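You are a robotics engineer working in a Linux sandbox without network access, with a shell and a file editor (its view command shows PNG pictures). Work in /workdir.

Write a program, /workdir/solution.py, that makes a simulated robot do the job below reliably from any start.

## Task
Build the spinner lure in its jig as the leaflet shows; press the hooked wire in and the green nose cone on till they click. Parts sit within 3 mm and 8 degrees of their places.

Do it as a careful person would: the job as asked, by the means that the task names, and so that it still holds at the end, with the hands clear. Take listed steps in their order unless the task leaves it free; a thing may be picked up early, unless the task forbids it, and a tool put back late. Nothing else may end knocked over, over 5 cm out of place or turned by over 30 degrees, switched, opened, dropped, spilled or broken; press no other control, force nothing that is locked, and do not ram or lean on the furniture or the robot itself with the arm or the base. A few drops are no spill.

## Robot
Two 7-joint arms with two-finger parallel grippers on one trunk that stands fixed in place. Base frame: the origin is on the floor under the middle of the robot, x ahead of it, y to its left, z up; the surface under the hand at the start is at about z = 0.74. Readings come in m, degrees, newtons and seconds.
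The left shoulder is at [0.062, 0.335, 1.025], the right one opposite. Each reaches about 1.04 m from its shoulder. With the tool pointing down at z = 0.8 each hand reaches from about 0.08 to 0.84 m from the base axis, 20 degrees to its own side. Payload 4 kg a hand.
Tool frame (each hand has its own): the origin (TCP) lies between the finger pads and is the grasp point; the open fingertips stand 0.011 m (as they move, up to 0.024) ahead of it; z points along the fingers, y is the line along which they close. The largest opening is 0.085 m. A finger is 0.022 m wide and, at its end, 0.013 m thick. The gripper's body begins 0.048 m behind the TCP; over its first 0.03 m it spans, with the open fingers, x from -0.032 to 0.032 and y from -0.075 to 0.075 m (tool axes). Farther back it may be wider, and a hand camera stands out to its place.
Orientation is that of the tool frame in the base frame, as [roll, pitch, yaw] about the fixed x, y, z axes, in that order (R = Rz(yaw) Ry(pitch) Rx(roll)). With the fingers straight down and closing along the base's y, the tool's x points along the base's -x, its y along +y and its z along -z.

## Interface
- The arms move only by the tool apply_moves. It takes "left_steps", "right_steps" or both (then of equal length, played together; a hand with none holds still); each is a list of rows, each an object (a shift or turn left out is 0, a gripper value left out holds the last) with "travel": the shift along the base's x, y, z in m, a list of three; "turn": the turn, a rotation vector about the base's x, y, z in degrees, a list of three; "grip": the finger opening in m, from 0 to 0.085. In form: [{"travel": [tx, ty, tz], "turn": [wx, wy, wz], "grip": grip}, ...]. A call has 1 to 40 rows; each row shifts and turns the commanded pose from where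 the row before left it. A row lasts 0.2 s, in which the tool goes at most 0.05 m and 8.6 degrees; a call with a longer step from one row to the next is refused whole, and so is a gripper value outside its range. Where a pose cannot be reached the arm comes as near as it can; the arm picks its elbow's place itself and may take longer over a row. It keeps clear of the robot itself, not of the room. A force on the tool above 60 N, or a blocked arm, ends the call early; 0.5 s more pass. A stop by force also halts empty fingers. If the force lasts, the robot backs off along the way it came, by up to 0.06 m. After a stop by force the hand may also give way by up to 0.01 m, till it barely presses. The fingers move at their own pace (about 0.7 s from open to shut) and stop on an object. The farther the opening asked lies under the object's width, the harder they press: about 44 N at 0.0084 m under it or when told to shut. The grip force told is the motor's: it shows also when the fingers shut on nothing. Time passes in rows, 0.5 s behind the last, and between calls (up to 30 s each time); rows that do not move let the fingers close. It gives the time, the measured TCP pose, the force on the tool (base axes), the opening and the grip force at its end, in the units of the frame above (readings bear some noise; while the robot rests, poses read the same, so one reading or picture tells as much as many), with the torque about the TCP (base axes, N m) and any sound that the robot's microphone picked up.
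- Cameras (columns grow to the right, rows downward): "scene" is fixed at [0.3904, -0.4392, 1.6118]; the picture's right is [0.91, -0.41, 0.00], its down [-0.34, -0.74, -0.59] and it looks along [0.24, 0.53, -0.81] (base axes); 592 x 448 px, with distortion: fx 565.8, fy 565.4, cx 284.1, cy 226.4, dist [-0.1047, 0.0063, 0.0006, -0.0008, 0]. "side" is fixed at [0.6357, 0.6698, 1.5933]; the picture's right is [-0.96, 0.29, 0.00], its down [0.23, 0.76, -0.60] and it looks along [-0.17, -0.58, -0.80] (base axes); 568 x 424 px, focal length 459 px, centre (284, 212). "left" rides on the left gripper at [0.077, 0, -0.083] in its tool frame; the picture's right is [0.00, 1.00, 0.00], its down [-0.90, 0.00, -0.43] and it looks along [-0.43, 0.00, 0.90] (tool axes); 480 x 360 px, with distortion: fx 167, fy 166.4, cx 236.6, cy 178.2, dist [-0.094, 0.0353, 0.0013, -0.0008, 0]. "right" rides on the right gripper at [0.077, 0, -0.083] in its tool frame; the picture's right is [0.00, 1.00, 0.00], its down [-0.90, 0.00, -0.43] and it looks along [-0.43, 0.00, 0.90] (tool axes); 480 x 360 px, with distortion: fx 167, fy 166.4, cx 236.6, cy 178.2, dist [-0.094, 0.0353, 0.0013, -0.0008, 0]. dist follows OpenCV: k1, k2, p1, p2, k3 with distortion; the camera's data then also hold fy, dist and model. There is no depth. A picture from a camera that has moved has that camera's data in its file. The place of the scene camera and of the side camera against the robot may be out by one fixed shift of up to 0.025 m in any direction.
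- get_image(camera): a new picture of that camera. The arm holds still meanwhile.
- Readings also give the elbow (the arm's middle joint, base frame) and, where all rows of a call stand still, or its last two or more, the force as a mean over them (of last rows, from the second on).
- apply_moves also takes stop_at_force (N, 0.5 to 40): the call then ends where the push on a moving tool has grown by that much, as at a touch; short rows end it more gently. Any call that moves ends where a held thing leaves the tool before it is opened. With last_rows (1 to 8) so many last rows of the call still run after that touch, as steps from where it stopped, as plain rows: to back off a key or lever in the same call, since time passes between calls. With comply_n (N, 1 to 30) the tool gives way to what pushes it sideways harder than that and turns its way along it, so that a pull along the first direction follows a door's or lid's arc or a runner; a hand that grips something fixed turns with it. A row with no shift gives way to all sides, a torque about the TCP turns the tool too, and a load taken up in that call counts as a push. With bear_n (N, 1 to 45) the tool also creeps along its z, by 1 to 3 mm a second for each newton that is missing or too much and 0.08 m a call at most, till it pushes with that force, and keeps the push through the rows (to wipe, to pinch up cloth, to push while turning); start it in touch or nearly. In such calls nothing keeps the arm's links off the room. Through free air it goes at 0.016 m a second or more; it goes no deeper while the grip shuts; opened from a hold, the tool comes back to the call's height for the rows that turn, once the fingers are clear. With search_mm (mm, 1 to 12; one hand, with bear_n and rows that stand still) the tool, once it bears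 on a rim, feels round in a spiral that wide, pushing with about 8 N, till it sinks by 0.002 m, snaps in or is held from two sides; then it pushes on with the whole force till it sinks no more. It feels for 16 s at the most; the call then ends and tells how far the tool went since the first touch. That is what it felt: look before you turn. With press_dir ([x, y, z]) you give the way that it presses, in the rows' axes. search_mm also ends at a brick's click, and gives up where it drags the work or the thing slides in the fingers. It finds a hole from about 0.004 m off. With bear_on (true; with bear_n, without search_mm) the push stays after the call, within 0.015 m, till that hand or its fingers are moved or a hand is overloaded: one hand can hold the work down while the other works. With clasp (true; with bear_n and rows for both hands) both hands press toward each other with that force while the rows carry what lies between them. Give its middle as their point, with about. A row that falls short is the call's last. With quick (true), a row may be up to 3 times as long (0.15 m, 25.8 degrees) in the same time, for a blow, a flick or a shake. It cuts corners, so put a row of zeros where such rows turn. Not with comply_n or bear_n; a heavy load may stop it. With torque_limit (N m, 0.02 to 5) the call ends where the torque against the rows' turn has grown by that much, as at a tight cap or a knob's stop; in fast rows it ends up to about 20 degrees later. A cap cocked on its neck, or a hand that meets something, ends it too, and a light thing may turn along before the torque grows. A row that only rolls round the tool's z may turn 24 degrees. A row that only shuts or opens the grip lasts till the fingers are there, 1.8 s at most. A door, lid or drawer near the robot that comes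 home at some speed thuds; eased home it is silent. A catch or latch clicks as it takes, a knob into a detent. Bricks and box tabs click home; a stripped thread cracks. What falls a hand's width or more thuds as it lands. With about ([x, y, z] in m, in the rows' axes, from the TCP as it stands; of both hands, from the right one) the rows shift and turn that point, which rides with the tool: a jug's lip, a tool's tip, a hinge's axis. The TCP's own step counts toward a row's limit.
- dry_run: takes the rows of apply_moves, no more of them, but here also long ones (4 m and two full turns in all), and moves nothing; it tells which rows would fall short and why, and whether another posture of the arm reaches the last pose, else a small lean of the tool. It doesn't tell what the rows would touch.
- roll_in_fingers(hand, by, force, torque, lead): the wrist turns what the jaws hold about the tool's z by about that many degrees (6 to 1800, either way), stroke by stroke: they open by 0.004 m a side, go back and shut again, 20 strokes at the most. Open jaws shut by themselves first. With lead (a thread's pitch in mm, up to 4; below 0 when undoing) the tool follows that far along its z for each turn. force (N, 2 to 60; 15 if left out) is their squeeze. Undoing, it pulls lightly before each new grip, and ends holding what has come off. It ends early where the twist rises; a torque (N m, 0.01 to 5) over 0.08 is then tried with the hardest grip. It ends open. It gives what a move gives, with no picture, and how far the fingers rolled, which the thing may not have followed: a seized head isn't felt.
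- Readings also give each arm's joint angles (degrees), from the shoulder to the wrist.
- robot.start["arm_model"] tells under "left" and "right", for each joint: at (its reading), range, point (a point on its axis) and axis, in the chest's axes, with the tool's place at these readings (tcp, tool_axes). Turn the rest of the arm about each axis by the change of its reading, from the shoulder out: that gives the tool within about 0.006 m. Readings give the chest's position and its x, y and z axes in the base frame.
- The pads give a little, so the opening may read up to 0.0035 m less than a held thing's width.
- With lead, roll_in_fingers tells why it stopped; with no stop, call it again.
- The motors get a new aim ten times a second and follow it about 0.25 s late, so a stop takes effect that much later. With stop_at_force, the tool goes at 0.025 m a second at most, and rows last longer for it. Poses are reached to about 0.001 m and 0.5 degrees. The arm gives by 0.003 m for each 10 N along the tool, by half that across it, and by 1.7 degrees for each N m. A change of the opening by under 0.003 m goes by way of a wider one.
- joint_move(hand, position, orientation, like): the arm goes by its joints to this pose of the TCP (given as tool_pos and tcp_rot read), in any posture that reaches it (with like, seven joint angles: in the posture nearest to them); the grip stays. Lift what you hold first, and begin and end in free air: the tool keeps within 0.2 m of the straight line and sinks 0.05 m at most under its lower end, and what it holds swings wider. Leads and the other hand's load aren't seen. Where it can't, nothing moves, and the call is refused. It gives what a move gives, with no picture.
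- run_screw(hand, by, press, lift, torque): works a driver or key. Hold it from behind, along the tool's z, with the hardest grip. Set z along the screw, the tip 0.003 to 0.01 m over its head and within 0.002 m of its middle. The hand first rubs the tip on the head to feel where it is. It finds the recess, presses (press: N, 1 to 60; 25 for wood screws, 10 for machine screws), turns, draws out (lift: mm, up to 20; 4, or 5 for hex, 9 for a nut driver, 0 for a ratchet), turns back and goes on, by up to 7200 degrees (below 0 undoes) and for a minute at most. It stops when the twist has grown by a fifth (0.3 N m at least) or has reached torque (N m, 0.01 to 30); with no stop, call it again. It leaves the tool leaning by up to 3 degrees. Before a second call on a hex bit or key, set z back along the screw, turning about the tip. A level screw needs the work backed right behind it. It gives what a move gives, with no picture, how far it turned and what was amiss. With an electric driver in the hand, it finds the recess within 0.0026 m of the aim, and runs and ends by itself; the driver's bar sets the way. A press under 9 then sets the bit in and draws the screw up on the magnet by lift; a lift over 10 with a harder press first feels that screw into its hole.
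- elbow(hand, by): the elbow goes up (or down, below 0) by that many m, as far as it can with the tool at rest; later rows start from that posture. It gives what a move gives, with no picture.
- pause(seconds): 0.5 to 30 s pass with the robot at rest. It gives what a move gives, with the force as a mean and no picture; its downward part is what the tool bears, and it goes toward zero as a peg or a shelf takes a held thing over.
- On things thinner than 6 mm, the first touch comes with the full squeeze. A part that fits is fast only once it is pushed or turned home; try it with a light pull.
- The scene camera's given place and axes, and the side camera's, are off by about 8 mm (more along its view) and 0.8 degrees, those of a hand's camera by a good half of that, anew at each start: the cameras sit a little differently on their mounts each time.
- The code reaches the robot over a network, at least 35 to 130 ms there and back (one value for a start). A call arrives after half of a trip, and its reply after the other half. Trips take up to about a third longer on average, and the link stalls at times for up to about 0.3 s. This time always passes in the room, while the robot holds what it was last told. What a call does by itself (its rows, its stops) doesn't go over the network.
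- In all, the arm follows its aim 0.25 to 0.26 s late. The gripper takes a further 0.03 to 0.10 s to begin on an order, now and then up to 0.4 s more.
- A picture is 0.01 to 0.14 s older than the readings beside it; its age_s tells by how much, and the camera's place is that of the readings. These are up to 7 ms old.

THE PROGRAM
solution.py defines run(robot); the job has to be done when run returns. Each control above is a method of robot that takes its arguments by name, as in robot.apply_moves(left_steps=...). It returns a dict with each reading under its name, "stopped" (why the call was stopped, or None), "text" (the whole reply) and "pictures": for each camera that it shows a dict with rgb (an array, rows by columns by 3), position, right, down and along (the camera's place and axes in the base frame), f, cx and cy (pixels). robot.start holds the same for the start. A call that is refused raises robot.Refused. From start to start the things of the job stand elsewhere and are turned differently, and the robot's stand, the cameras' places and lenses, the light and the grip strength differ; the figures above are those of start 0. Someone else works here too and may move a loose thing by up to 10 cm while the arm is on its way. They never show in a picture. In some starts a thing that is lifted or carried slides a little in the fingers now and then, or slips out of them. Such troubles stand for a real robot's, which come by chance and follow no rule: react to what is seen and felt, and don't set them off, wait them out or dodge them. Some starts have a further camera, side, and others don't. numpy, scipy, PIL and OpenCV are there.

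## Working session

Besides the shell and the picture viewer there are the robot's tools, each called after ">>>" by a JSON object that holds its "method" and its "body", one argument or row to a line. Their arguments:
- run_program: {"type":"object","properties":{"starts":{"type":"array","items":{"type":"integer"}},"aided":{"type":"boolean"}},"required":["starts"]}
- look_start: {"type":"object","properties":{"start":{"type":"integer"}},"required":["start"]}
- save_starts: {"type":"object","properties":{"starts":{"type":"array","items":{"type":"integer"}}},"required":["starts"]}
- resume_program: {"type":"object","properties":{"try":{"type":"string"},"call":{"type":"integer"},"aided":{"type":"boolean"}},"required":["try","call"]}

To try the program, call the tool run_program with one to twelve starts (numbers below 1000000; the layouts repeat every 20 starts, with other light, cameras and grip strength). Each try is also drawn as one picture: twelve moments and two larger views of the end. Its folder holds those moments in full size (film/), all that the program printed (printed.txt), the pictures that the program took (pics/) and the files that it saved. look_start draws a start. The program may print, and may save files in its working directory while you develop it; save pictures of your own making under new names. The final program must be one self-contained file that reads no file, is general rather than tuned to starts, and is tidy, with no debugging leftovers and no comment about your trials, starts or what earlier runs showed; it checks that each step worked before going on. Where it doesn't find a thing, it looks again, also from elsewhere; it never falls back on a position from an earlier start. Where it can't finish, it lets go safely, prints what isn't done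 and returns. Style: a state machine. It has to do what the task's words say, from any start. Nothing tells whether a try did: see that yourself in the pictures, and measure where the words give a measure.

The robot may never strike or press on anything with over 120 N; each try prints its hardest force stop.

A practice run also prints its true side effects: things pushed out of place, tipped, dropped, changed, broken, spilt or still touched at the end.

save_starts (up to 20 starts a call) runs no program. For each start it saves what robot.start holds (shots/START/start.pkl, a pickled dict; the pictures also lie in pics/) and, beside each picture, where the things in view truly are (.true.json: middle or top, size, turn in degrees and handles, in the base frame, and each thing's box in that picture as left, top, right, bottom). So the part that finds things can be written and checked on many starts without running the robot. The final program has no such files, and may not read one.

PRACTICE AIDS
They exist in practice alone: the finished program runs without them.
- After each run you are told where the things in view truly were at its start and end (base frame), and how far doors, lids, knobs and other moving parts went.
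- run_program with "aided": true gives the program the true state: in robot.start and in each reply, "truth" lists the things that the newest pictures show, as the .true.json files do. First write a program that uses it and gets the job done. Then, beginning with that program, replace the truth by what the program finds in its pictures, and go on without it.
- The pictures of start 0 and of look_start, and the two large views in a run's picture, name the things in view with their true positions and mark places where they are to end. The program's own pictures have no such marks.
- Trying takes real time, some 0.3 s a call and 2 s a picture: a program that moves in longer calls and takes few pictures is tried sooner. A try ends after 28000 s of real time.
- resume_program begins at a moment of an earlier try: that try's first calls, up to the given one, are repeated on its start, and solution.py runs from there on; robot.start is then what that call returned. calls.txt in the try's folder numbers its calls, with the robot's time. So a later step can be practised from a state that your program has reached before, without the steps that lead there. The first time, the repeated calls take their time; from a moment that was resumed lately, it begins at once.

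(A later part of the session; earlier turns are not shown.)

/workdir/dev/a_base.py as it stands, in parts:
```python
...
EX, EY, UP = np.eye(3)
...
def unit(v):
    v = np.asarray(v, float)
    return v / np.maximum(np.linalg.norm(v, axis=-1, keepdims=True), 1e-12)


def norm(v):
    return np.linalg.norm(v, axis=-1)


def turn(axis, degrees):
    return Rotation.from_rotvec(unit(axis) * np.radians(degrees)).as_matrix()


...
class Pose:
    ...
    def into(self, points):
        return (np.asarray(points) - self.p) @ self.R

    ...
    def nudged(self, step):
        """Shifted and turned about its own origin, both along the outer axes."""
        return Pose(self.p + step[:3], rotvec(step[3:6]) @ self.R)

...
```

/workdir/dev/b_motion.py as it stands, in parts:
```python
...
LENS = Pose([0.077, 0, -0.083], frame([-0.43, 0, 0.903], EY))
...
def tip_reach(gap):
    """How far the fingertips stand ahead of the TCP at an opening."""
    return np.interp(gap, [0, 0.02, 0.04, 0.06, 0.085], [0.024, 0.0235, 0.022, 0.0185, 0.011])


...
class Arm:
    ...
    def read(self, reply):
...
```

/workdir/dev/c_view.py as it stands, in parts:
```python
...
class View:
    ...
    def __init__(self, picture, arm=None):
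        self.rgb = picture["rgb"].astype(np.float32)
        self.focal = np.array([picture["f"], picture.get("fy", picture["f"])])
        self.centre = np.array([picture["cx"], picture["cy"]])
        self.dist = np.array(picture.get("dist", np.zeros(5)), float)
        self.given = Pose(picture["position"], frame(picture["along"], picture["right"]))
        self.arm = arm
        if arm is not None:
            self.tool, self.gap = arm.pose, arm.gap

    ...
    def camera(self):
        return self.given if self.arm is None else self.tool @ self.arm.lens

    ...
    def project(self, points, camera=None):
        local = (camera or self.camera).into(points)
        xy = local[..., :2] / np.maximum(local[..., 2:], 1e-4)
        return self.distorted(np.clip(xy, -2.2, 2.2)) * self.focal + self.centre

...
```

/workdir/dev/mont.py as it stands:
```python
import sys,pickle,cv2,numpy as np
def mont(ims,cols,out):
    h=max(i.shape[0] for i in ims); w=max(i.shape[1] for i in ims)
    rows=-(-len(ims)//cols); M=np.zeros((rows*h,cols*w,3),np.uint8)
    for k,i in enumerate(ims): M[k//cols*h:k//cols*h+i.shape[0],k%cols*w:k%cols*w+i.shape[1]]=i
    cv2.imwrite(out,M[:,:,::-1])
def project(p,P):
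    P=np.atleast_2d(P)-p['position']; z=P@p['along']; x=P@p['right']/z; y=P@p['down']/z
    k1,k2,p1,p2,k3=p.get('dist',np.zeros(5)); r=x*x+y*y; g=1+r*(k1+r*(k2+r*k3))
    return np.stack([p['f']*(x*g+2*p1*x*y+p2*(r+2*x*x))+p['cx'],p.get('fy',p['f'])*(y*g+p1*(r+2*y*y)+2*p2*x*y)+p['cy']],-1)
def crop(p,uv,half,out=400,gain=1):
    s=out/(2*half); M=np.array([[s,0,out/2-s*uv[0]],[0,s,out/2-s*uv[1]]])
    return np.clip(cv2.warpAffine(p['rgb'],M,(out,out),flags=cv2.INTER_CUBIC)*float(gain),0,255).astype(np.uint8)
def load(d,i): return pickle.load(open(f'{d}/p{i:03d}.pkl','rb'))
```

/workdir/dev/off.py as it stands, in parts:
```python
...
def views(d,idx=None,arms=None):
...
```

>>> {"method": "run_program", "body": {
  "starts": [20,22,23,25,28,29,31,34,38,39,36,27],
  "aided": true
}}

```text
start 20: the program ran to its end; ended at 98 s after 64 calls; force stops 0; side effects: none; picture: runs/007_start20/film.png
truly, at the start (base frame, m): lure skirt middle [0.514, 0.304, 0.762], turned -109.0 degrees; brass lure body middle [0.547, 0.376, 0.763], turned 143.0 degrees; red bead middle [0.463, 0.431, 0.747], turned 52.0 degrees; lure propeller middle [0.577, 0.426, 0.747], turned -157.0 degrees; yellow bead middle [0.542, 0.058, 0.746], turned -83.0 degrees; hooked wire middle [0.404, 0.323, 0.75], turned 66.0 degrees; nose cone middle [0.669, 0.253, 0.754], turned -156.0 degrees; lure parts board middle [0.52, 0.245, 0.761], turned -90.0 degrees; lure jig middle [0.51, -0.115, 0.766], turned -90.0 degrees
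truly, at the end (base frame, m): lure skirt middle [0.514, 0.304, 0.762], turned -109.0 degrees; brass lure body middle [0.547, 0.376, 0.763], turned 143.0 degrees; red bead middle [0.463, 0.431, 0.747], turned 52.0 degrees; lure propeller middle [0.577, 0.426, 0.747], turned -157.0 degrees; yellow bead middle [0.542, 0.058, 0.746], turned -83.0 degrees; hooked wire middle [0.404, 0.323, 0.75], turned 66.0 degrees; nose cone middle [0.669, 0.253, 0.754], turned -156.0 degrees; lure parts board middle [0.52, 0.245, 0.761], turned -90.0 degrees; yellow beaded hook middle [0.427, -0.408, 0.756], turned -82.0 degrees; blue beaded hook middle [0.512, -0.425, 0.756], turned -96.0 degrees; blue rig braid middle [0.521, -0.528, 0.75]; rig parts board middle [0.52, -0.525, 0.747], turned -90.0 degrees; yellow lead weight middle [0.446, -0.597, 0.757], turned -104.0 degrees; red beaded hook middle [0.609, -0.412, 0.756], turned -76.0 degrees; red rig braid middle [0.608, -0.519, 0.75]; blue lead weight middle [0.52, -0.622, 0.757], turned -80.0 degrees

start 22: the program ran to its end; ended at 101 s after 59 calls; force stops 0; side effects: none; picture: runs/007_start22/film.png
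truly, at the start (base frame, m): lure skirt middle [0.405, 0.281, 0.753], turned -21.0 degrees; brass lure body middle [0.463, 0.193, 0.763], turned 112.0 degrees; red bead middle [0.523, 0.246, 0.747], turned -123.0 degrees; lure propeller middle [0.482, 0.122, 0.756], turned 89.0 degrees; yellow bead middle [0.586, -0.055, 0.746], turned 74.0 degrees; hooked wire middle [0.385, 0.015, 0.752], turned -145.0 degrees; nose cone middle [0.271, 0.119, 0.763], turned -86.0 degrees; lure jig middle [0.41, -0.265, 0.766], turned -90.0 degrees; lure parts board middle [0.374, 0.059, 0.761], turned -90.0 degrees; lure leaflet middle [0.715, -0.009, 0.873], turned -88.0 degrees
truly, at the end (base frame, m): lure skirt middle [0.405, 0.281, 0.753], turned -21.0 degrees; brass lure body middle [0.463, 0.193, 0.763], turned 112.0 degrees; red bead middle [0.523, 0.246, 0.747], turned -123.0 degrees; lure propeller middle [0.482, 0.122, 0.756], turned 89.0 degrees; yellow bead middle [0.586, -0.055, 0.746], turned 74.0 degrees; hooked wire middle [0.385, 0.015, 0.752], turned -145.0 degrees; nose cone middle [0.271, 0.119, 0.763], turned -86.0 degrees; lure parts board middle [0.374, 0.059, 0.761], turned -90.0 degrees; yellow beaded hook middle [0.327, -0.558, 0.756], turned -82.0 degrees; blue beaded hook middle [0.413, -0.576, 0.756], turned -96.0 degrees; yellow rig braid middle [0.341, -0.663, 0.75]; blue rig braid middle [0.421, -0.678, 0.75]; red beaded hook middle [0.509, -0.562, 0.756], turned -76.0 degrees; rig parts board middle [0.42, -0.675, 0.747], turned -90.0 degrees; yellow lead weight middle [0.346, -0.747, 0.757], turned -104.0 degrees; red rig braid middle [0.508, -0.669, 0.75]

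start 23: the program ran to its end; ended at 90 s after 61 calls; force stops 0; side effects: none; picture: runs/007_start23/film.png
truly, at the start (base frame, m): lure skirt middle [0.538, -0.019, 0.762], turned 43.0 degrees; brass lure body middle [0.378, 0.131, 0.754], turned -48.0 degrees; red bead middle [0.72, 0.135, 0.747], turned 40.0 degrees; lure propeller middle [0.432, 0.183, 0.756], turned -138.0 degrees; yellow bead middle [0.366, 0.083, 0.746], turned -94.0 degrees; hooked wire middle [0.601, -0.049, 0.749], turned 178.0 degrees; nose cone middle [0.36, 0.048, 0.754], turned -117.0 degrees; lure jig middle [0.51, -0.265, 0.766], turned -90.0 degrees; lure parts board middle [0.529, 0.093, 0.761], turned -88.0 degrees; lure leaflet middle [0.825, -0.134, 0.873], turned -89.0 degrees; yellow beaded hook middle [0.427, -0.558, 0.756], turned -82.0 degrees; blue beaded hook middle [0.513, -0.575, 0.756], turned -96.0 degrees; red beaded hook middle [0.609, -0.562, 0.756], turned -76.0 degrees
truly, at the end (base frame, m): lure skirt middle [0.538, -0.019, 0.762], turned 43.0 degrees; brass lure body middle [0.378, 0.131, 0.754], turned -48.0 degrees; red bead middle [0.72, 0.135, 0.747], turned 40.0 degrees; lure propeller middle [0.432, 0.183, 0.756], turned -138.0 degrees; yellow bead middle [0.366, 0.083, 0.746], turned -94.0 degrees; hooked wire middle [0.601, -0.049, 0.749], turned 178.0 degrees; nose cone middle [0.36, 0.048, 0.754], turned -117.0 degrees; lure parts board middle [0.529, 0.093, 0.761], turned -88.0 degrees; yellow beaded hook middle [0.427, -0.558, 0.756], turned -82.0 degrees; blue beaded hook middle [0.513, -0.575, 0.756], turned -96.0 degrees; blue rig braid middle [0.521, -0.678, 0.75]; rig parts board middle [0.52, -0.675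, 0.747], turned -90.0 degrees; yellow lead weight middle [0.446, -0.747, 0.757], turned -104.0 degrees; red beaded hook middle [0.609, -0.562, 0.756], turned -76.0 degrees; lure jig middle [0.51, -0.265, 0.766], turned -90.0 degrees; red rig braid middle [0.608, -0.669, 0.75]

start 25: the program ran to its end; ended at 110 s after 61 calls; force stops 0; side effects: none; picture: runs/007_start25/film.png
truly, at the start (base frame, m): lure skirt middle [0.312, 0.182, 0.762], turned -126.0 degrees; brass lure body middle [0.536, -0.003, 0.754], turned 161.0 degrees; red bead middle [0.562, 0.155, 0.747], turned -139.0 degrees; lure propeller middle [0.453, 0.021, 0.747], turned 157.0 degrees; yellow bead middle [0.338, 0.395, 0.746], turned -105.0 degrees; hooked wire middle [0.515, 0.374, 0.743], turned 85.0 degrees; nose cone middle [0.378, 0.081, 0.763], turned -142.0 degrees; lure jig middle [0.41, -0.165, 0.766], turned -90.0 degrees; lure parts board middle [0.42, 0.195, 0.761], turned -90.0 degrees; lure leaflet middle [0.738, 0.035, 0.873], turned -78.0 degrees
truly, at the end (base frame, m): lure skirt middle [0.312, 0.182, 0.762], turned -126.0 degrees; brass lure body middle [0.536, -0.003, 0.754], turned 161.0 degrees; red bead middle [0.562, 0.155, 0.747], turned -139.0 degrees; lure propeller middle [0.411, -0.019, 0.747], turned 159.0 degrees; yellow bead middle [0.338, 0.395, 0.746], turned -105.0 degrees; hooked wire middle [0.515, 0.374, 0.743], turned 85.0 degrees; nose cone middle [0.378, 0.081, 0.763], turned -142.0 degrees; lure parts board middle [0.42, 0.195, 0.761], turned -90.0 degrees; yellow beaded hook middle [0.327, -0.458, 0.756], turned -82.0 degrees; blue beaded hook middle [0.412, -0.476, 0.756], turned -96.0 degrees; yellow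 rig braid middle [0.34, -0.563, 0.75]; lure jig middle [0.41, -0.165, 0.766], turned -90.0 degrees; red beaded hook middle [0.509, -0.462, 0.756], turned -76.0 degrees; blue rig braid middle [0.42, -0.578, 0.75]; rig parts board middle [0.42, -0.575, 0.747], turned -90.0 degrees; yellow lead weight middle [0.346, -0.647, 0.757], turned -104.0 degrees

start 28: the program ran to its end; ended at 103 s after 62 calls; force stops 0; side effects: none; picture: runs/007_start28/film.png
truly, at the start (base frame, m): lure skirt middle [0.34, 0.19, 0.753], turned 151.0 degrees; brass lure body middle [0.405, 0.428, 0.754], turned 18.0 degrees; red bead middle [0.616, 0.301, 0.747], turned -142.0 degrees; lure propeller middle [0.353, 0.235, 0.749], turned 14.0 degrees; yellow bead middle [0.45, 0.363, 0.755], turned 30.0 degrees; hooked wire middle [0.35, 0.143, 0.747], turned -26.0 degrees; nose cone middle [0.329, 0.378, 0.754], turned 136.0 degrees; lure jig middle [0.46, -0.115, 0.766], turned -90.0 degrees; lure parts board middle [0.47, 0.245, 0.761], turned -90.0 degrees; lure leaflet middle [0.76, -0.021, 0.873], turned -86.0 degrees
truly, at the end (base frame, m): lure skirt middle [0.34, 0.19, 0.753], turned 151.0 degrees; brass lure body middle [0.405, 0.428, 0.754], turned 18.0 degrees; red bead middle [0.616, 0.301, 0.747], turned -142.0 degrees; lure propeller middle [0.353, 0.235, 0.749], turned 14.0 degrees; yellow bead middle [0.45, 0.363, 0.755], turned 30.0 degrees; hooked wire middle [0.35, 0.143, 0.747], turned -26.0 degrees; nose cone middle [0.329, 0.378, 0.754], turned 136.0 degrees; lure parts board middle [0.47, 0.245, 0.761], turned -90.0 degrees; yellow beaded hook middle [0.377, -0.408, 0.756], turned -82.0 degrees; blue beaded hook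 middle [0.462, -0.425, 0.756], turned -96.0 degrees; yellow rig braid middle [0.391, -0.513, 0.75]; rig parts board middle [0.47, -0.525, 0.747], turned -90.0 degrees; red beaded hook middle [0.559, -0.412, 0.756], turned -76.0 degrees; yellow lead weight middle [0.396, -0.597, 0.757], turned -104.0 degrees; red rig braid middle [0.558, -0.519, 0.75]; lure jig middle [0.46, -0.115, 0.766], turned -90.0 degrees

start 29: the program ran to its end; ended at 103 s after 66 calls; force stops 0; side effects: none; picture: runs/007_start29/film.png
truly, at the start (base frame, m): lure skirt middle [0.299, -0.059, 0.758], turned -157.0 degrees; brass lure body middle [0.294, 0.087, 0.754], turned -107.0 degrees; red bead middle [0.391, 0.061, 0.756], turned -81.0 degrees; lure propeller middle [0.41, 0.213, 0.749], turned -102.0 degrees; yellow bead middle [0.552, 0.088, 0.746], turned -175.0 degrees; hooked wire middle [0.334, 0.235, 0.745], turned 171.0 degrees; nose cone middle [0.469, 0.241, 0.754], turned 158.0 degrees; lure jig middle [0.41, -0.315, 0.766], turned -90.0 degrees; lure parts board middle [0.42, 0.045, 0.761], turned -90.0 degrees; lure leaflet middle [0.77, -0.14, 0.873], turned -90.0 degrees
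truly, at the end (base frame, m): lure skirt middle [0.299, -0.059, 0.758], turned -157.0 degrees; brass lure body middle [0.294, 0.087, 0.754], turned -107.0 degrees; red bead middle [0.391, 0.061, 0.756], turned -81.0 degrees; lure propeller middle [0.41, 0.213, 0.749], turned -102.0 degrees; yellow bead middle [0.552, 0.088, 0.746], turned -175.0 degrees; hooked wire middle [0.334, 0.235, 0.745], turned 171.0 degrees; nose cone middle [0.469, 0.241, 0.754], turned 158.0 degrees; lure parts board middle [0.42, 0.045, 0.761], turned -90.0 degrees; yellow beaded hook middle [0.327, -0.608, 0.756], turned -82.0 degrees; blue beaded hook middle [0.413, -0.626, 0.756], turned -96.0 degrees; yellow rig braid middle [0.341, -0.713, 0.75]; red beaded hook middle [0.509, -0.612, 0.756], turned -76.0 degrees; blue rig braid middle [0.421, -0.728, 0.75]; rig parts board middle [0.42, -0.725, 0.747], turned -90.0 degrees; red rig braid middle [0.508, -0.719, 0.75]; yellow lead weight middle [0.346, -0.797, 0.757], turned -104.0 degrees

start 31: the program ran to its end; ended at 103 s after 62 calls; force stops 0; side effects: none; picture: runs/007_start31/film.png
truly, at the start (base frame, m): lure skirt middle [0.593, 0.201, 0.753], turned -179.0 degrees; brass lure body middle [0.28, 0.266, 0.754], turned 154.0 degrees; red bead middle [0.351, 0.178, 0.757], turned 11.0 degrees; lure propeller middle [0.52, 0.124, 0.756], turned 168.0 degrees; yellow bead middle [0.522, -0.028, 0.748], turned 69.0 degrees; hooked wire middle [0.408, -0.016, 0.748], turned 111.0 degrees; nose cone middle [0.391, 0.055, 0.763], turned 36.0 degrees; lure jig middle [0.41, -0.215, 0.766], turned -90.0 degrees; lure parts board middle [0.42, 0.145, 0.761], turned -90.0 degrees; lure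 leaflet middle [0.758, 0.029, 0.873], turned -79.0 degrees; red beaded hook middle [0.509, -0.512, 0.756], turned -76.0 degrees; blue beaded hook middle [0.412, -0.526, 0.756], turned -96.0 degrees
truly, at the end (base frame, m): lure skirt middle [0.593, 0.201, 0.753], turned -179.0 degrees; brass lure body middle [0.28, 0.266, 0.754], turned 154.0 degrees; red bead middle [0.351, 0.178, 0.757], turned 11.0 degrees; lure propeller middle [0.52, 0.124, 0.756], turned 168.0 degrees; yellow bead middle [0.522, -0.028, 0.748], turned 69.0 degrees; hooked wire middle [0.408, -0.016, 0.748], turned 111.0 degrees; nose cone middle [0.391, 0.055, 0.763], turned 36.0 degrees; lure parts board middle [0.42, 0.145, 0.761], turned -90.0 degrees; yellow beaded hook middle [0.327, -0.508, 0.756], turned -82.0 degrees; blue beaded hook middle [0.412, -0.526, 0.756], turned -96.0 degrees; lure jig middle [0.41, -0.215, 0.766], turned -90.0 degrees; yellow rig braid middle [0.34, -0.613, 0.75]; red beaded hook middle [0.509, -0.512, 0.756], turned -76.0 degrees; blue rig braid middle [0.42, -0.628, 0.75]; rig parts board middle [0.42, -0.625, 0.747], turned -90.0 degrees; red rig braid middle [0.508, -0.619, 0.75]

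start 34: the program ran to its end; ended at 93 s after 60 calls; force stops 0; side effects: none; picture: runs/007_start34/film.png
truly, at the start (base frame, m): lure skirt middle [0.267, 0.228, 0.753], turned -77.0 degrees; brass lure body middle [0.373, 0.29, 0.754], turned -34.0 degrees; red bead middle [0.608, 0.212, 0.747], turned 85.0 degrees; lure propeller middle [0.383, -0.073, 0.749], turned 73.0 degrees; yellow bead middle [0.496, -0.083, 0.746], turned 18.0 degrees; hooked wire middle [0.282, 0.083, 0.747], turned 99.0 degrees; nose cone middle [0.497, 0.253, 0.763], turned -157.0 degrees; lure leaflet middle [0.684, -0.051, 0.873], turned -90.0 degrees; lure jig middle [0.41, -0.265, 0.766], turned -90.0 degrees; lure parts board middle [0.42, 0.095, 0.761], turned -90.0 degrees
truly, at the end (base frame, m): lure skirt middle [0.267, 0.228, 0.753], turned -77.0 degrees; brass lure body middle [0.373, 0.29, 0.754], turned -34.0 degrees; red bead middle [0.608, 0.212, 0.747], turned 85.0 degrees; lure propeller middle [0.383, -0.073, 0.749], turned 73.0 degrees; hooked wire middle [0.282, 0.083, 0.747], turned 99.0 degrees; nose cone middle [0.497, 0.253, 0.763], turned -157.0 degrees; lure parts board middle [0.42, 0.095, 0.761], turned -90.0 degrees; yellow beaded hook middle [0.327, -0.558, 0.756], turned -82.0 degrees; blue beaded hook middle [0.413, -0.576, 0.756], turned -96.0 degrees; yellow rig braid middle [0.341, -0.663, 0.75]; red beaded hook middle [0.509, -0.562, 0.756], turned -76.0 degrees; blue rig braid middle [0.421, -0.678, 0.75]; rig parts board middle [0.42, -0.675, 0.747], turned -90.0 degrees; yellow lead weight middle [0.346, -0.747, 0.757], turned -104.0 degrees; blue lead weight middle [0.42, -0.772, 0.757], turned -80.0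 degrees; lure jig middle [0.41, -0.265, 0.766], turned -90.0 degrees

start 38: the program ran to its end; ended at 84 s after 61 calls; force stops 0; side effects: none; picture: runs/007_start38/film.png
truly, at the start (base frame, m): lure skirt middle [0.449, -0.081, 0.762], turned 48.0 degrees; brass lure body middle [0.553, -0.156, 0.754], turned 135.0 degrees; red bead middle [0.588, -0.104, 0.749], turned 80.0 degrees; lure propeller middle [0.562, 0.196, 0.756], turned 152.0 degrees; yellow bead middle [0.498, 0.006, 0.755], turned -82.0 degrees; hooked wire middle [0.647, 0.158, 0.743], turned 164.0 degrees; nose cone middle [0.499, 0.09, 0.763], turned 146.0 degrees; lure parts board middle [0.459, 0.038, 0.761], turned -90.0 degrees; lure jig middle [0.51, -0.315, 0.766], turned -90.0 degrees; lure leaflet middle [0.782, -0.276, 0.873], turned -107.0 degrees
truly, at the end (base frame, m): lure skirt middle [0.449, -0.081, 0.762], turned 48.0 degrees; brass lure body middle [0.553, -0.156, 0.754], turned 135.0 degrees; red bead middle [0.588, -0.104, 0.749], turned 80.0 degrees; lure propeller middle [0.562, 0.196, 0.756], turned 152.0 degrees; yellow bead middle [0.498, 0.006, 0.755], turned -82.0 degrees; hooked wire middle [0.647, 0.158, 0.743], turned 164.0 degrees; nose cone middle [0.499, 0.09, 0.763], turned 146.0 degrees; lure parts board middle [0.459, 0.038, 0.761], turned -90.0 degrees; yellow beaded hook middle [0.427, -0.608, 0.756], turned -82.0 degrees; blue beaded hook middle [0.513, -0.625, 0.756], turned -96.0 degrees; blue rig braid middle [0.521, -0.728, 0.75]; rig parts board middle [0.52, -0.725, 0.747], turned -90.0 degrees; yellow lead weight middle [0.446, -0.797, 0.757], turned -104.0 degrees; red beaded hook middle [0.609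, -0.612, 0.756], turned -76.0 degrees; red rig braid middle [0.608, -0.719, 0.75]; blue lead weight middle [0.52, -0.822, 0.757], turned -80.0 degrees

start 39: the program ran to its end; ended at 88 s after 62 calls; force stops 0; side effects: none; picture: runs/007_start39/film.png
truly, at the start (base frame, m): lure skirt middle [0.404, -0.03, 0.753], turned 84.0 degrees; brass lure body middle [0.489, 0.201, 0.763], turned 36.0 degrees; red bead middle [0.554, 0.159, 0.747], turned 45.0 degrees; lure propeller middle [0.624, 0.205, 0.747], turned -1.0 degrees; yellow bead middle [0.425, 0.021, 0.755], turned -152.0 degrees; hooked wire middle [0.315, 0.063, 0.749], turned 164.0 degrees; nose cone middle [0.256, 0.078, 0.754], turned 146.0 degrees; lure jig middle [0.41, -0.215, 0.766], turned -90.0 degrees; lure parts board middle [0.42, 0.145, 0.761], turned -90.0 degrees; lure leaflet middle [0.765, -0.039, 0.873], turned -95.0 degrees; red beaded hook middle [0.509, -0.512, 0.756], turned -76.0 degrees; blue beaded hook middle [0.412, -0.526, 0.756], turned -96.0 degrees; yellow beaded hook middle [0.327, -0.508, 0.756], turned -82.0 degrees
truly, at the end (base frame, m): lure skirt middle [0.404, -0.03, 0.753], turned 84.0 degrees; brass lure body middle [0.489, 0.201, 0.763], turned 36.0 degrees; red bead middle [0.554, 0.159, 0.747], turned 45.0 degrees; lure propeller middle [0.624, 0.205, 0.747], turned -1.0 degrees; yellow bead middle [0.425, 0.021, 0.755], turned -152.0 degrees; hooked wire middle [0.315, 0.063, 0.749], turned 164.0 degrees; nose cone middle [0.256, 0.078, 0.754], turned 146.0 degrees; lure parts board middle [0.42, 0.145, 0.761], turned -90.0 degrees; yellow beaded hook middle [0.327, -0.508, 0.756], turned -82.0 degrees; blue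 beaded hook middle [0.412, -0.526, 0.756], turned -96.0 degrees; yellow rig braid middle [0.341, -0.613, 0.75]; red beaded hook middle [0.509, -0.512, 0.756], turned -76.0 degrees; blue rig braid middle [0.421, -0.628, 0.75]; rig parts board middle [0.42, -0.625, 0.747], turned -90.0 degrees; red rig braid middle [0.508, -0.619, 0.75]; yellow lead weight middle [0.346, -0.697, 0.757], turned -104.0 degrees

start 36: the program ran to its end; ended at 111 s after 59 calls; force stops 0; side effects: none; picture: runs/007_start36/film.png
truly, at the start (base frame, m): lure skirt middle [0.226, 0.252, 0.753], turned -114.0 degrees; brass lure body middle [0.51, 0.001, 0.754], turned 39.0 degrees; red bead middle [0.274, 0.326, 0.747], turned 94.0 degrees; lure propeller middle [0.52, 0.059, 0.747], turned 76.0 degrees; yellow bead middle [0.349, 0.033, 0.755], turned -65.0 degrees; hooked wire middle [0.252, 0.052, 0.75], turned 105.0 degrees; nose cone middle [0.383, 0.008, 0.763], turned -135.0 degrees; lure jig middle [0.36, -0.215, 0.766], turned -90.0 degrees; red beaded hook middle [0.459, -0.512, 0.756], turned -76.0 degrees; blue beaded hook middle [0.362, -0.526, 0.756], turned -96.0 degrees; red rig braid middle [0.458, -0.619, 0.75]; yellow beaded hook middle [0.277, -0.508, 0.756], turned -82.0 degrees; lure parts board middle [0.37, 0.145, 0.761], turned -90.0 degrees; lure leaflet middle [0.698, 0.081, 0.873], turned -75.0 degrees; rig parts board middle [0.37, -0.625, 0.747], turned -90.0 degrees; blue rig braid middle [0.37, -0.628, 0.75]
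truly, at the end (base frame, m): lure skirt middle [0.226, 0.252, 0.753], turned -114.0 degrees; brass lure body middle [0.51, 0.001, 0.754], turned 39.0 degrees; red bead middle [0.274, 0.326, 0.747], turned 94.0 degrees; lure propeller middle [0.52, 0.059, 0.747], turned 76.0 degrees; yellow bead middle [0.349, 0.033, 0.755], turned -65.0 degrees; hooked wire middle [0.252, 0.052, 0.75], turned 105.0 degrees; nose cone middle [0.383, 0.008, 0.763], turned -135.0 degrees; lure parts board middle [0.37, 0.145, 0.761], turned -90.0 degrees; blue beaded hook middle [0.362, -0.526, 0.756], turned -96.0 degrees; yellow beaded hook middle [0.277, -0.508, 0.756], turned -82.0 degrees; red beaded hook middle [0.459, -0.512, 0.756], turned -76.0 degrees; lure jig middle [0.36, -0.215, 0.766], turned -90.0 degrees; blue rig braid middle [0.37, -0.628, 0.75]; yellow rig braid middle [0.29, -0.613, 0.75]; rig parts board middle [0.37, -0.625, 0.747], turned -90.0 degrees; lure leaflet middle [0.698, 0.081, 0.873], turned -75.0 degrees

start 27: the program ran to its end; ended at 93 s after 63 calls; force stops 0; side effects: none; picture: runs/007_start27/film.png
truly, at the start (base frame, m): lure skirt middle [0.66, 0.365, 0.753], turned -12.0 degrees; brass lure body middle [0.684, 0.184, 0.754], turned 88.0 degrees; red bead middle [0.504, 0.23, 0.756], turned 83.0 degrees; lure propeller middle [0.525, 0.052, 0.756], turned 43.0 degrees; yellow bead middle [0.488, 0.144, 0.755], turned 120.0 degrees; hooked wire middle [0.495, 0.349, 0.75], turned -174.0 degrees; nose cone middle [0.392, 0.043, 0.754], turned -1.0 degrees; lure jig middle [0.51, -0.165, 0.766], turned -90.0 degrees; lure leaflet middle [0.802, -0.103, 0.873], turned -86.0 degrees; lure parts board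 middle [0.52, 0.195, 0.761], turned -90.0 degrees
truly, at the end (base frame, m): lure skirt middle [0.693, 0.303, 0.753], turned 0.0 degrees; brass lure body middle [0.684, 0.184, 0.754], turned 88.0 degrees; red bead middle [0.504, 0.23, 0.756], turned 83.0 degrees; lure propeller middle [0.525, 0.052, 0.756], turned 43.0 degrees; yellow bead middle [0.488, 0.144, 0.755], turned 120.0 degrees; hooked wire middle [0.495, 0.349, 0.75], turned -174.0 degrees; nose cone middle [0.392, 0.043, 0.754], turned -1.0 degrees; lure parts board middle [0.52, 0.195, 0.761], turned -90.0 degrees; yellow beaded hook middle [0.427, -0.458, 0.756], turned -82.0 degrees; lure jig middle [0.51, -0.165, 0.766], turned -90.0 degrees; blue beaded hook middle [0.512, -0.476, 0.756], turned -96.0 degrees; yellow rig braid middle [0.44, -0.563, 0.75]; blue rig braid middle [0.52, -0.578, 0.75]; rig parts board middle [0.52, -0.575, 0.747], turned -90.0 degrees; yellow lead weight middle [0.446, -0.647, 0.757], turned -104.0 degrees; red beaded hook middle [0.609, -0.462, 0.756], turned -76.0 degrees
```

```bash
cd /workdir/runs; grep -c "no view" 007*/log.txt | tr '\n' ' '; du -sh /workdir; df -h /workdir | tail -1
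```

```text
007_start20/log.txt:0 007_start22/log.txt:1 007_start23/log.txt:0 007_start25/log.txt:0 007_start27/log.txt:0 007_start28/log.txt:0 007_start29/log.txt:0 007_start31/log.txt:1 007_start34/log.txt:1 007_start36/log.txt:2 007_start38/log.txt:0 007_start39/log.txt:0 510M	/workdir
/dev/vda        252G  1.9G   80G   3% /
```

```bash
cd /workdir/dev; cat >> c_view.py <<'E'
    def hand_mask(self):
        """The pixels that the camera's own hand covers."""
        half, tip = self.gap / 2, tip_reach(self.gap)
        pieces = [[(0.038, y, z) for y in (-0.04, 0.04) for z in (-0.052, -0.085)]]
        for s in (-1, 1):
            pieces.append([(x, s * (half + y), tip - z) for x in (-0.011, 0.011) for y in (0, 0.008) for z in (0, 0.04)]
                          + [(x, s * (half + 0.015), tip - 0.03) for x in (-0.009, 0.009)])
            pieces.append([(x, s * (half + y), tip - z) for x in (-0.014, 0.019)
                           for y, z in ((0.002, 0.04), (0.014, 0.035), (0.03, 0.05))]
                          + [(0.02, s * y, -0.07) for y in (0.004, 0.05)] + [(0.0, s * 0.075, -0.06)])
        mask = np.zeros(self.rgb.shape[:2], np.uint8)
        for piece in pieces:
            corners = self.project(np.array(piece), self.arm.lens)
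            cv2.fillConvexPoly(mask, cv2.convexHull(np.round(corners).astype(np.int32)), 1)
        return mask

    def sees(self, points, margin=3):
        """Which points lie in the picture and are not behind the hand."""
        key = (margin, self.arm.lens)
        if self.free[0] != key:
            hidden = cv2.dilate(self.hand_mask(), np.ones((2 * margin + 1,) * 2, np.uint8))
            hidden[:3], hidden[-3:], hidden[:, :3], hidden[:, -3:] = 1, 1, 1, 1
            self.free = (key, 1.0 - hidden.astype(np.float32))
        local = self.camera.into(points)
        ahead = (local[..., 2] > 0.02) & (norm(local[..., :2]) < 2.1 * local[..., 2])
        return ahead & (sample(self.free[1], self.project(points)) > 0.99)


def sample(image, pixels):
    """The picture's values at any places, between its pixels too."""
    flat = np.asarray(pixels, np.float32).reshape(-1, 2)
    padded = np.resize(flat, (-(-len(flat) // 512), 512, 2))
    values = cv2.remap(image, padded, None, cv2.INTER_LINEAR, borderMode=cv2.BORDER_REPLICATE)
    return values.reshape(-1, *image.shape[2:])[:len(flat)].reshape(*np.shape(pixels)[:-1], *image.shape[2:])


def outline_normals(view, points, tangents, outward):
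    """An outline's pixels, and the outward normals there, in a picture."""
    pixels = view.project(points)
    normals = unit(view.project(points + 1e-4 * tangents) - pixels)[:, ::-1] * [1, -1]
    side = np.sum(normals * (view.project(points + 1e-4 * outward) - pixels), 1)
    return pixels, normals * np.where(side < 0, -1, 1)[:, None]


def profiles(image, pixels, normals, reach):
    """The picture along each normal in half pixels, smoothed a little along the outline."""
    steps = np.arange(-reach, reach + 0.01, 0.5)
    lines = pixels[:, None] + steps[:, None] * normals[:, None]
    sideways = normals[:, None, ::-1] * [0.7, -0.7]
    return steps, np.mean([sample(image, lines + k * sideways) for k in (-1, 0, 1)], 0)


def peaks(steps, scores):
    """Where each row of scores is highest, between the steps too, and how high it is."""
    best = np.clip(scores.argmax(1), 1, scores.shape[1] - 2)
    a, b, c = (scores[np.arange(len(best)), best + k] for k in (-1, 0, 1))
    shift = np.clip(0.5 * (a - c) / np.minimum(a - 2 * b + c, -1e-9), -1, 1)
    return steps[best] + shift * (steps[1] - steps[0]), b


def falling_edges(image, pixels, normals, reach):
    """The places near an outline where a picture falls most steeply outward, and by how much."""
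    steps, values = profiles(image, pixels, normals, reach + 1.5)
    fall = values[:, :-6] + values[:, 1:-5] + values[:, 2:-4] - values[:, 4:-2] - values[:, 5:-1] - values[:, 6:]
    offsets, strength = peaks(steps[3:-3], fall / 3)
    return pixels + offsets[:, None] * normals, strength


E
python3 - <<'E'
s=open('c_view.py').read()
s=s.replace("\n\n\n    def hand_mask","\n\n    def hand_mask").replace("        self.arm = arm\n","        self.arm, self.free = arm, (None, None)\n")
open('c_view.py','w').write(s)
E
cat > d_fixed.py <<'E'
# -------------------------------------------------- the board and the cameras

BOARD_SIZE = np.array([0.22, 0.32, 0.009])


def rectangle(size, count):
    """Points round a level rectangle, with their tangents and outward normals."""
    spread = np.linspace(-0.47, 0.47, count)[:, None]
    sides = [(EX, EY), (EY, EX), (-EX, EY), (-EY, EX)]
    points = np.vstack([(out / 2 + spread * along) * [*size[:2], 0] for out, along in sides])
    return points, np.repeat([s[1] for s in sides], count, 0), np.repeat([s[0] for s in sides], count, 0)


def calibrate(arm, views, board):
    """Fit the board's top and the lens's place on the hand to the board's edges in several views."""
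    points, tangents, outward = rectangle(BOARD_SIZE, 40)
    prior = np.r_[np.full(3, 0.006), np.full(3, 0.012), 0.5]

    def model(x):
        return board.nudged([*x[:3], 0, 0, x[3]]), LENS.nudged(x[4:10])

    x = np.zeros(11)
    for reach in (12, 8, 4, 2.5, 2):
        top, arm.lens = model(x)
        found = []
        for view in views:
            spots, out = top.out(points), outward @ top.R.T
            keep = np.flatnonzero(view.sees(spots, 3 + int(reach)) & (np.sum((view.camera.p - spots) * out, 1) < 0.01))
            if len(keep):
                pixels, normals = outline_normals(view, spots[keep], tangents[keep] @ top.R.T, out[keep])
                edges, strength = falling_edges(view.rgb[..., 0] - view.rgb[..., 2], pixels, normals, reach)
                good = strength > 0.4 * np.median(strength)
                found.append((view, keep[good], edges[good], normals[good]))

        def misfit(x):
            top, lens = model(x)
            return np.concatenate([np.sum((view.project(top.out(points[keep]), view.tool @ lens) - edges) * normals, 1)
                                   + x[10] for view, keep, edges, normals in found] + [0.3 * x[4:] / prior])

        x = least_squares(misfit, x, loss="cauchy", f_scale=max(0.3, reach / 8), x_scale=1e-3, max_nfev=25).x
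    top, arm.lens = model(x)
    return top, np.median(np.abs(misfit(x))), x


E
cat > t1.py.txt <<'E'
exec(open('off.py').read())
for d in sorted(glob.glob('../runs/007*')):
    d=os.path.basename(d); V=views(d); t=V[-1].truth['lure parts board']; B=Pose([*t['centre'][:2],.749],turn(UP,t['yaw']+90))
    for side in ('left','right'):
        W=[v for v in V if v.cam==side and v.tag in('start','survey','rcal')]; a=W[0].arm
        top,mad,x=calibrate(a,W,B)
        bias=np.array([v.given.p-(v.tool@LENS).p for v in V if v.cam==side])*1000
        s=''
        if side=='left':
            l=a.lens; top2,mad2,x2=calibrate(a,[v for v in V if v.cam==side],B); s='all: %.2f d %s %s'%(mad2,np.round((x2-x)[4:7]*1000,1),np.round(np.degrees(x2-x)[7:10],2))
        print(d[-2:],side[0],'mad %.2f'%mad,'board',np.round(x[:3]*1000,1),'given-tool',np.round(bias.mean(0),1),np.round(bias.std(0).max(),2),'lens',np.round(x[4:7]*1000,1),np.round(np.degrees(x[7:10]),1),'%.2f'%x[10],s)
E
python3 t1.py.txt
```

```text
20 l mad 0.07 board [-0.4  0.2 -1.2] given-tool [ 0.5  0.5 -1. ] 0.23 lens [-4.   2.7  3.2] [ 0.2  0.3 -0.2] -0.10 all: 0.11 d [ 0.2 -0.  -0.3] [-0.01 -0.01  0.05]
20 r mad 0.08 board [-0.6 -0.4  1.5] given-tool [ 0.7 -1.2 -0.5] 0.26 lens [-1.1  2.3  2.6] [-0.2  0.3  0.1] -0.40 
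22 l mad 0.07 board [ 0.4 -0.4  0.1] given-tool [ 0.6  0.1 -0.9] 0.25 lens [-1.   5.6  8.2] [-0.3  0.  -0.3] -0.33 all: 0.12 d [0.5 0.  0.2] [ 0.01 -0.1  -0.  ]
22 r mad 0.06 board [-0.  -0.4 -1. ] given-tool [-0.1 -1.4 -0.4] 0.24 lens [ 5.8  1.5 -8.6] [ 0.2 -0.   0.3] -0.25 
23 l mad 0.08 board [-0.8  0.2 -0.5] given-tool [-0.1 -0.6 -0.8] 0.25 lens [ 0.   1.2 -4. ] [-0.4  0.1 -0.1] 0.08 all: 0.14 d [-0.5 -0.4  1.2] [-0.06  0.06  0.03]
23 r mad 0.07 board [-0.9  0.6 -0.3] given-tool [-1.4  0.2 -0.4] 0.14 lens [ 2.   1.1 10. ] [ 0.  -0.   0.2] -0.01 
25 l mad 0.10 board [-0.2  0.1 -1. ] given-tool [ 0.5  0.4 -0.8] 0.24 lens [-10.1   2.   12.8] [-0.3  0.6  0. ] -0.19 all: 0.17 d [ 1.4 -0.5 -0.2] [-0.07 -0.22  0.05]
25 r mad 0.05 board [-0.2 -0.1 -0.2] given-tool [ 0.4 -1.3 -0.3] 0.14 lens [-7.6  0.7  1.4] [-0.2 -0.4 -0.3] -0.06 
27 l mad 0.08 board [-0.2 -0.  -0.6] given-tool [-0.2  0.5 -0.7] 0.22 lens [ 1.1 -1.9 -1.3] [ 0.3 -0.3  0.1] -0.21 all: 0.12 d [ 0.7 -0.5 -0.3] [-0.05 -0.11  0.04]
27 r mad 0.12 board [0.5 0.4 1. ] given-tool [ 1.  -0.1 -0.4] 0.3 lens [-7.1  2.7  2.3] [ 0.  -0.2  0.5] -0.15 
28 l mad 0.08 board [-0.3  0.1 -0.8] given-tool [-0.4  0.6 -1. ] 0.23 lens [-1.3 -3.1 -7.4] [-0.2  0.  -0.3] -0.19 all: 0.14 d [ 0.2 -0.5 -0.7] [-0.03 -0.    0.1 ]
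28 r mad 0.06 board [-0.4 -0.5  1.7] given-tool [ 1.1  0.7 -0.3] 0.18 lens [-2.1  0.9 -1.4] [0.4 0.4 0.8] -0.35 
29 l mad 0.08 board [-0.2  0.3  0. ] given-tool [-0.4  0.5 -0.8] 0.27 lens [-1.8 -0.7  4.4] [0.3 0.1 0.1] -0.20 all: 0.12 d [ 0.2 -0.4  0.2] [-0.04 -0.04 -0.01]
29 r mad 0.09 board [-0.   0.1 -1.3] given-tool [ 0.9  0.4 -0.3] 0.26 lens [ 2.9  1.  -4.8] [-0.  -0.8 -0.3] -0.20 
31 l mad 0.12 board [-0.2 -0.2 -1.9] given-tool [ 0.5  0.1 -0.7] 0.26 lens [-2.8 -2.4  1.8] [ 0.4  0.  -0.4] -0.03 all: 0.15 d [ 0.7 -0.6 -0.7] [-0.07 -0.1  -0.04]
31 r mad 0.08 board [ 0.3 -0.2  0.1] given-tool [ 0.  -0.9 -0.4] 0.27 lens [1.9 0.  0.8] [ 0.  -0.1  0.1] -0.29 
34 l mad 0.09 board [-0.1  0.1 -0.7] given-tool [ 0.2 -0.7 -0.9] 0.31 lens [-3.9  2.9 -5.1] [-0.2 -0.   0.2] -0.05 all: 0.12 d [0.5 0.  0.2] [ 0.01 -0.1   0.05]
34 r mad 0.07 board [-0.2 -0.  -1.4] given-tool [-1.4 -0.4 -0.5] 0.22 lens [-0.6  0.8  4. ] [-0.  -0.2 -0.4] -0.18 
36 l mad 0.08 board [-0.1 -0.1 -1.2] given-tool [ 0.6  0.  -0.6] 0.19 lens [-2.4 -3.3 -0.3] [-0.1  0.2  0. ] 0.14 all: 0.11 d [ 0.1 -0.1  0.2] [-0.   -0.02  0.03]
36 r mad 0.05 board [-0.8  0.   2.2] given-tool [-0.2 -1.  -0.5] 0.21 lens [  1.5   4.5 -11.3] [ 0.2  0.  -0.1] -0.17 
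38 l mad 0.08 board [-0.4 -0.4 -1.7] given-tool [ 0.4  0.1 -0.7] 0.19 lens [-0.   2.4  0.4] [-0.   0.  -0.2] 0.01 all: 0.11 d [ 0.8 -0.9 -1. ] [-0.11 -0.1  -0.  ]
38 r mad 0.06 board [ 0.  -0.  -0.1] given-tool [ 0.4 -0.9 -2.8] 0.54 lens [  6.4  -0.9 -10.1] [0.1 0.  0.6] -0.06 
39 l mad 0.09 board [-0.2  0.2 -1.2] given-tool [ 0.5  0.3 -0.9] 0.21 lens [ 3.5  1.4 -3.5] [ 0.5 -0.1 -0.1] -0.02 all: 0.13 d [ 0.3  0.  -0.2] [ 0.01 -0.02  0.1 ]
39 r mad 0.07 board [-0.1  0.2  1.3] given-tool [ 0.4 -1.4 -0.5] 0.19 lens [ 7.5  1.5 -4.1] [-0.1  0.1 -0.3] -0.11 
```

```bash
cd /workdir/dev; cat > t1.py.txt <<'E'
exec(open('off.py').read())
src=open('d_fixed.py').read()
src=src.replace("np.full(3, 0.012), 0.5]","np.full(3, 0.012), 0.5, FS, CS, CS, KS]").replace("x = np.zeros(11)","x = np.zeros(15)").replace("(view.project(top.out(points[keep]), view.tool @ lens) - edges)","(intr(view,view.project(top.out(points[keep]), view.tool @ lens),x) - edges)")
exec(src)
def intr(v,uv,x):
    d=uv-v.centre; return v.centre+d*(1+x[11]+x[14]*np.sum(d*d,1,keepdims=True)/167**2)+x[12:14]
for d in sorted(glob.glob('../runs/007*')):
    d=os.path.basename(d); V=views(d); t=V[-1].truth['lure parts board']; B=Pose([*t['centre'][:2],.749],turn(UP,t['yaw']+90))
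    W=[v for v in V if v.cam=='left']; a=W[0].arm; s=d[-2:]
    for FS,CS,KS in((1e-6,1e-4,1e-6),(0.02,3,0.02)):
        top,mad,x=calibrate(a,W,B); s+=' | mad %.3f z %.1f lens %s bias %.2f f %.4f c %.1f %.1f k %.4f'%(mad,x[2]*1000,np.round(x[4:7]*1000,1),x[10],*x[11:])
    print(s,W[0].focal,W[0].centre,W[0].dist[:2])
E
python3 t1.py.txt
```

```text
20 | mad 0.106 z -0.8 lens [-3.8  2.6  3. ] bias -0.10 f 0.0000 c -0.0 -0.0 k 0.0000 | mad 0.095 z -0.8 lens [-3.4  2.7  2.9] bias -0.11 f 0.0010 c 0.1 -0.6 k 0.0011 [167.  166.4] [236.6 178.2] [-0.094   0.0353]
22 | mad 0.122 z -0.4 lens [-0.5  5.6  8.3] bias -0.15 f 0.0000 c -0.0 -0.0 k 0.0000 | mad 0.106 z -0.4 lens [0.  5.5 7.9] bias -0.22 f 0.0033 c -0.2 -0.6 k 0.0005 [167.  166.4] [236.6 178.2] [-0.094   0.0353]
23 | mad 0.136 z -1.2 lens [-0.5  0.8 -2.8] bias -0.03 f 0.0000 c -0.0 -0.0 k 0.0000 | mad 0.118 z -1.2 lens [ 0.1  0.4 -2.5] bias 0.06 f -0.0013 c -0.3 -0.7 k 0.0003 [167.  166.4] [236.6 178.2] [-0.094   0.0353]
25 | mad 0.171 z -1.0 lens [-8.7  1.5 12.6] bias -0.01 f 0.0000 c -0.0 -0.0 k -0.0000 | mad 0.123 z -0.8 lens [-8.3  1.2 12.3] bias -0.06 f 0.0012 c -0.5 -0.9 k 0.0023 [167.  166.4] [236.6 178.2] [-0.094   0.0353]
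27 | mad 0.119 z -0.5 lens [ 1.7 -2.4 -1.6] bias -0.14 f 0.0000 c -0.0 -0.0 k 0.0000 | mad 0.093 z -0.4 lens [ 2.1 -2.7 -1.9] bias -0.22 f 0.0036 c -0.6 -0.5 k -0.0002 [167.  166.4] [236.6 178.2] [-0.094   0.0353]
28 | mad 0.135 z -0.3 lens [-1.1 -3.6 -8.1] bias -0.12 f 0.0000 c -0.0 -0.0 k 0.0000 | mad 0.087 z -0.6 lens [-0.7 -4.  -7.6] bias -0.16 f 0.0008 c -0.7 -0.8 k 0.0011 [167.  166.4] [236.6 178.2] [-0.094   0.0353]
29 | mad 0.120 z -0.0 lens [-1.7 -1.1  4.6] bias -0.27 f 0.0000 c -0.0 -0.0 k 0.0000 | mad 0.109 z -0.1 lens [-1.4 -1.2  4.5] bias -0.26 f 0.0008 c -0.3 -0.4 k 0.0010 [167.  166.4] [236.6 178.2] [-0.094   0.0353]
31 | mad 0.147 z -0.8 lens [-2.1 -3.   1. ] bias -0.11 f -0.0000 c -0.0 -0.0 k 0.0000 | mad 0.137 z -0.8 lens [-1.7 -3.1  0.9] bias -0.04 f -0.0003 c -0.2 -0.4 k 0.0016 [167.  166.4] [236.6 178.2] [-0.094   0.0353]
34 | mad 0.120 z -0.5 lens [-3.4  2.9 -4.9] bias -0.13 f -0.0000 c -0.0 -0.0 k -0.0000 | mad 0.105 z -0.3 lens [-3.   2.7 -4.9] bias -0.15 f 0.0008 c -0.2 -0.3 k -0.0010 [167.  166.4] [236.6 178.2] [-0.094   0.0353]
36 | mad 0.105 z -0.8 lens [-2.3 -3.4 -0.1] bias -0.01 f -0.0000 c -0.0 -0.0 k 0.0000 | mad 0.106 z -1.0 lens [-2.2 -3.6  0.1] bias 0.10 f -0.0023 c -0.2 -0.4 k 0.0022 [167.  166.4] [236.6 178.2] [-0.094   0.0353]
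38 | mad 0.112 z -0.6 lens [ 0.7  1.5 -0.5] bias 0.01 f 0.0000 c -0.0 -0.0 k -0.0000 | mad 0.093 z -0.5 lens [ 1.2  1.1 -0.5] bias 0.04 f -0.0000 c -0.5 -0.8 k 0.0017 [167.  166.4] [236.6 178.2] [-0.094   0.0353]
39 | mad 0.132 z -0.7 lens [ 3.8  1.4 -3.7] bias -0.07 f 0.0000 c -0.0 -0.0 k 0.0000 | mad 0.104 z -0.8 lens [ 4.4  0.8 -3.9] bias -0.07 f 0.0016 c -0.6 -0.8 k 0.0020 [167.  166.4] [236.6 178.2] [-0.094   0.0353]
```

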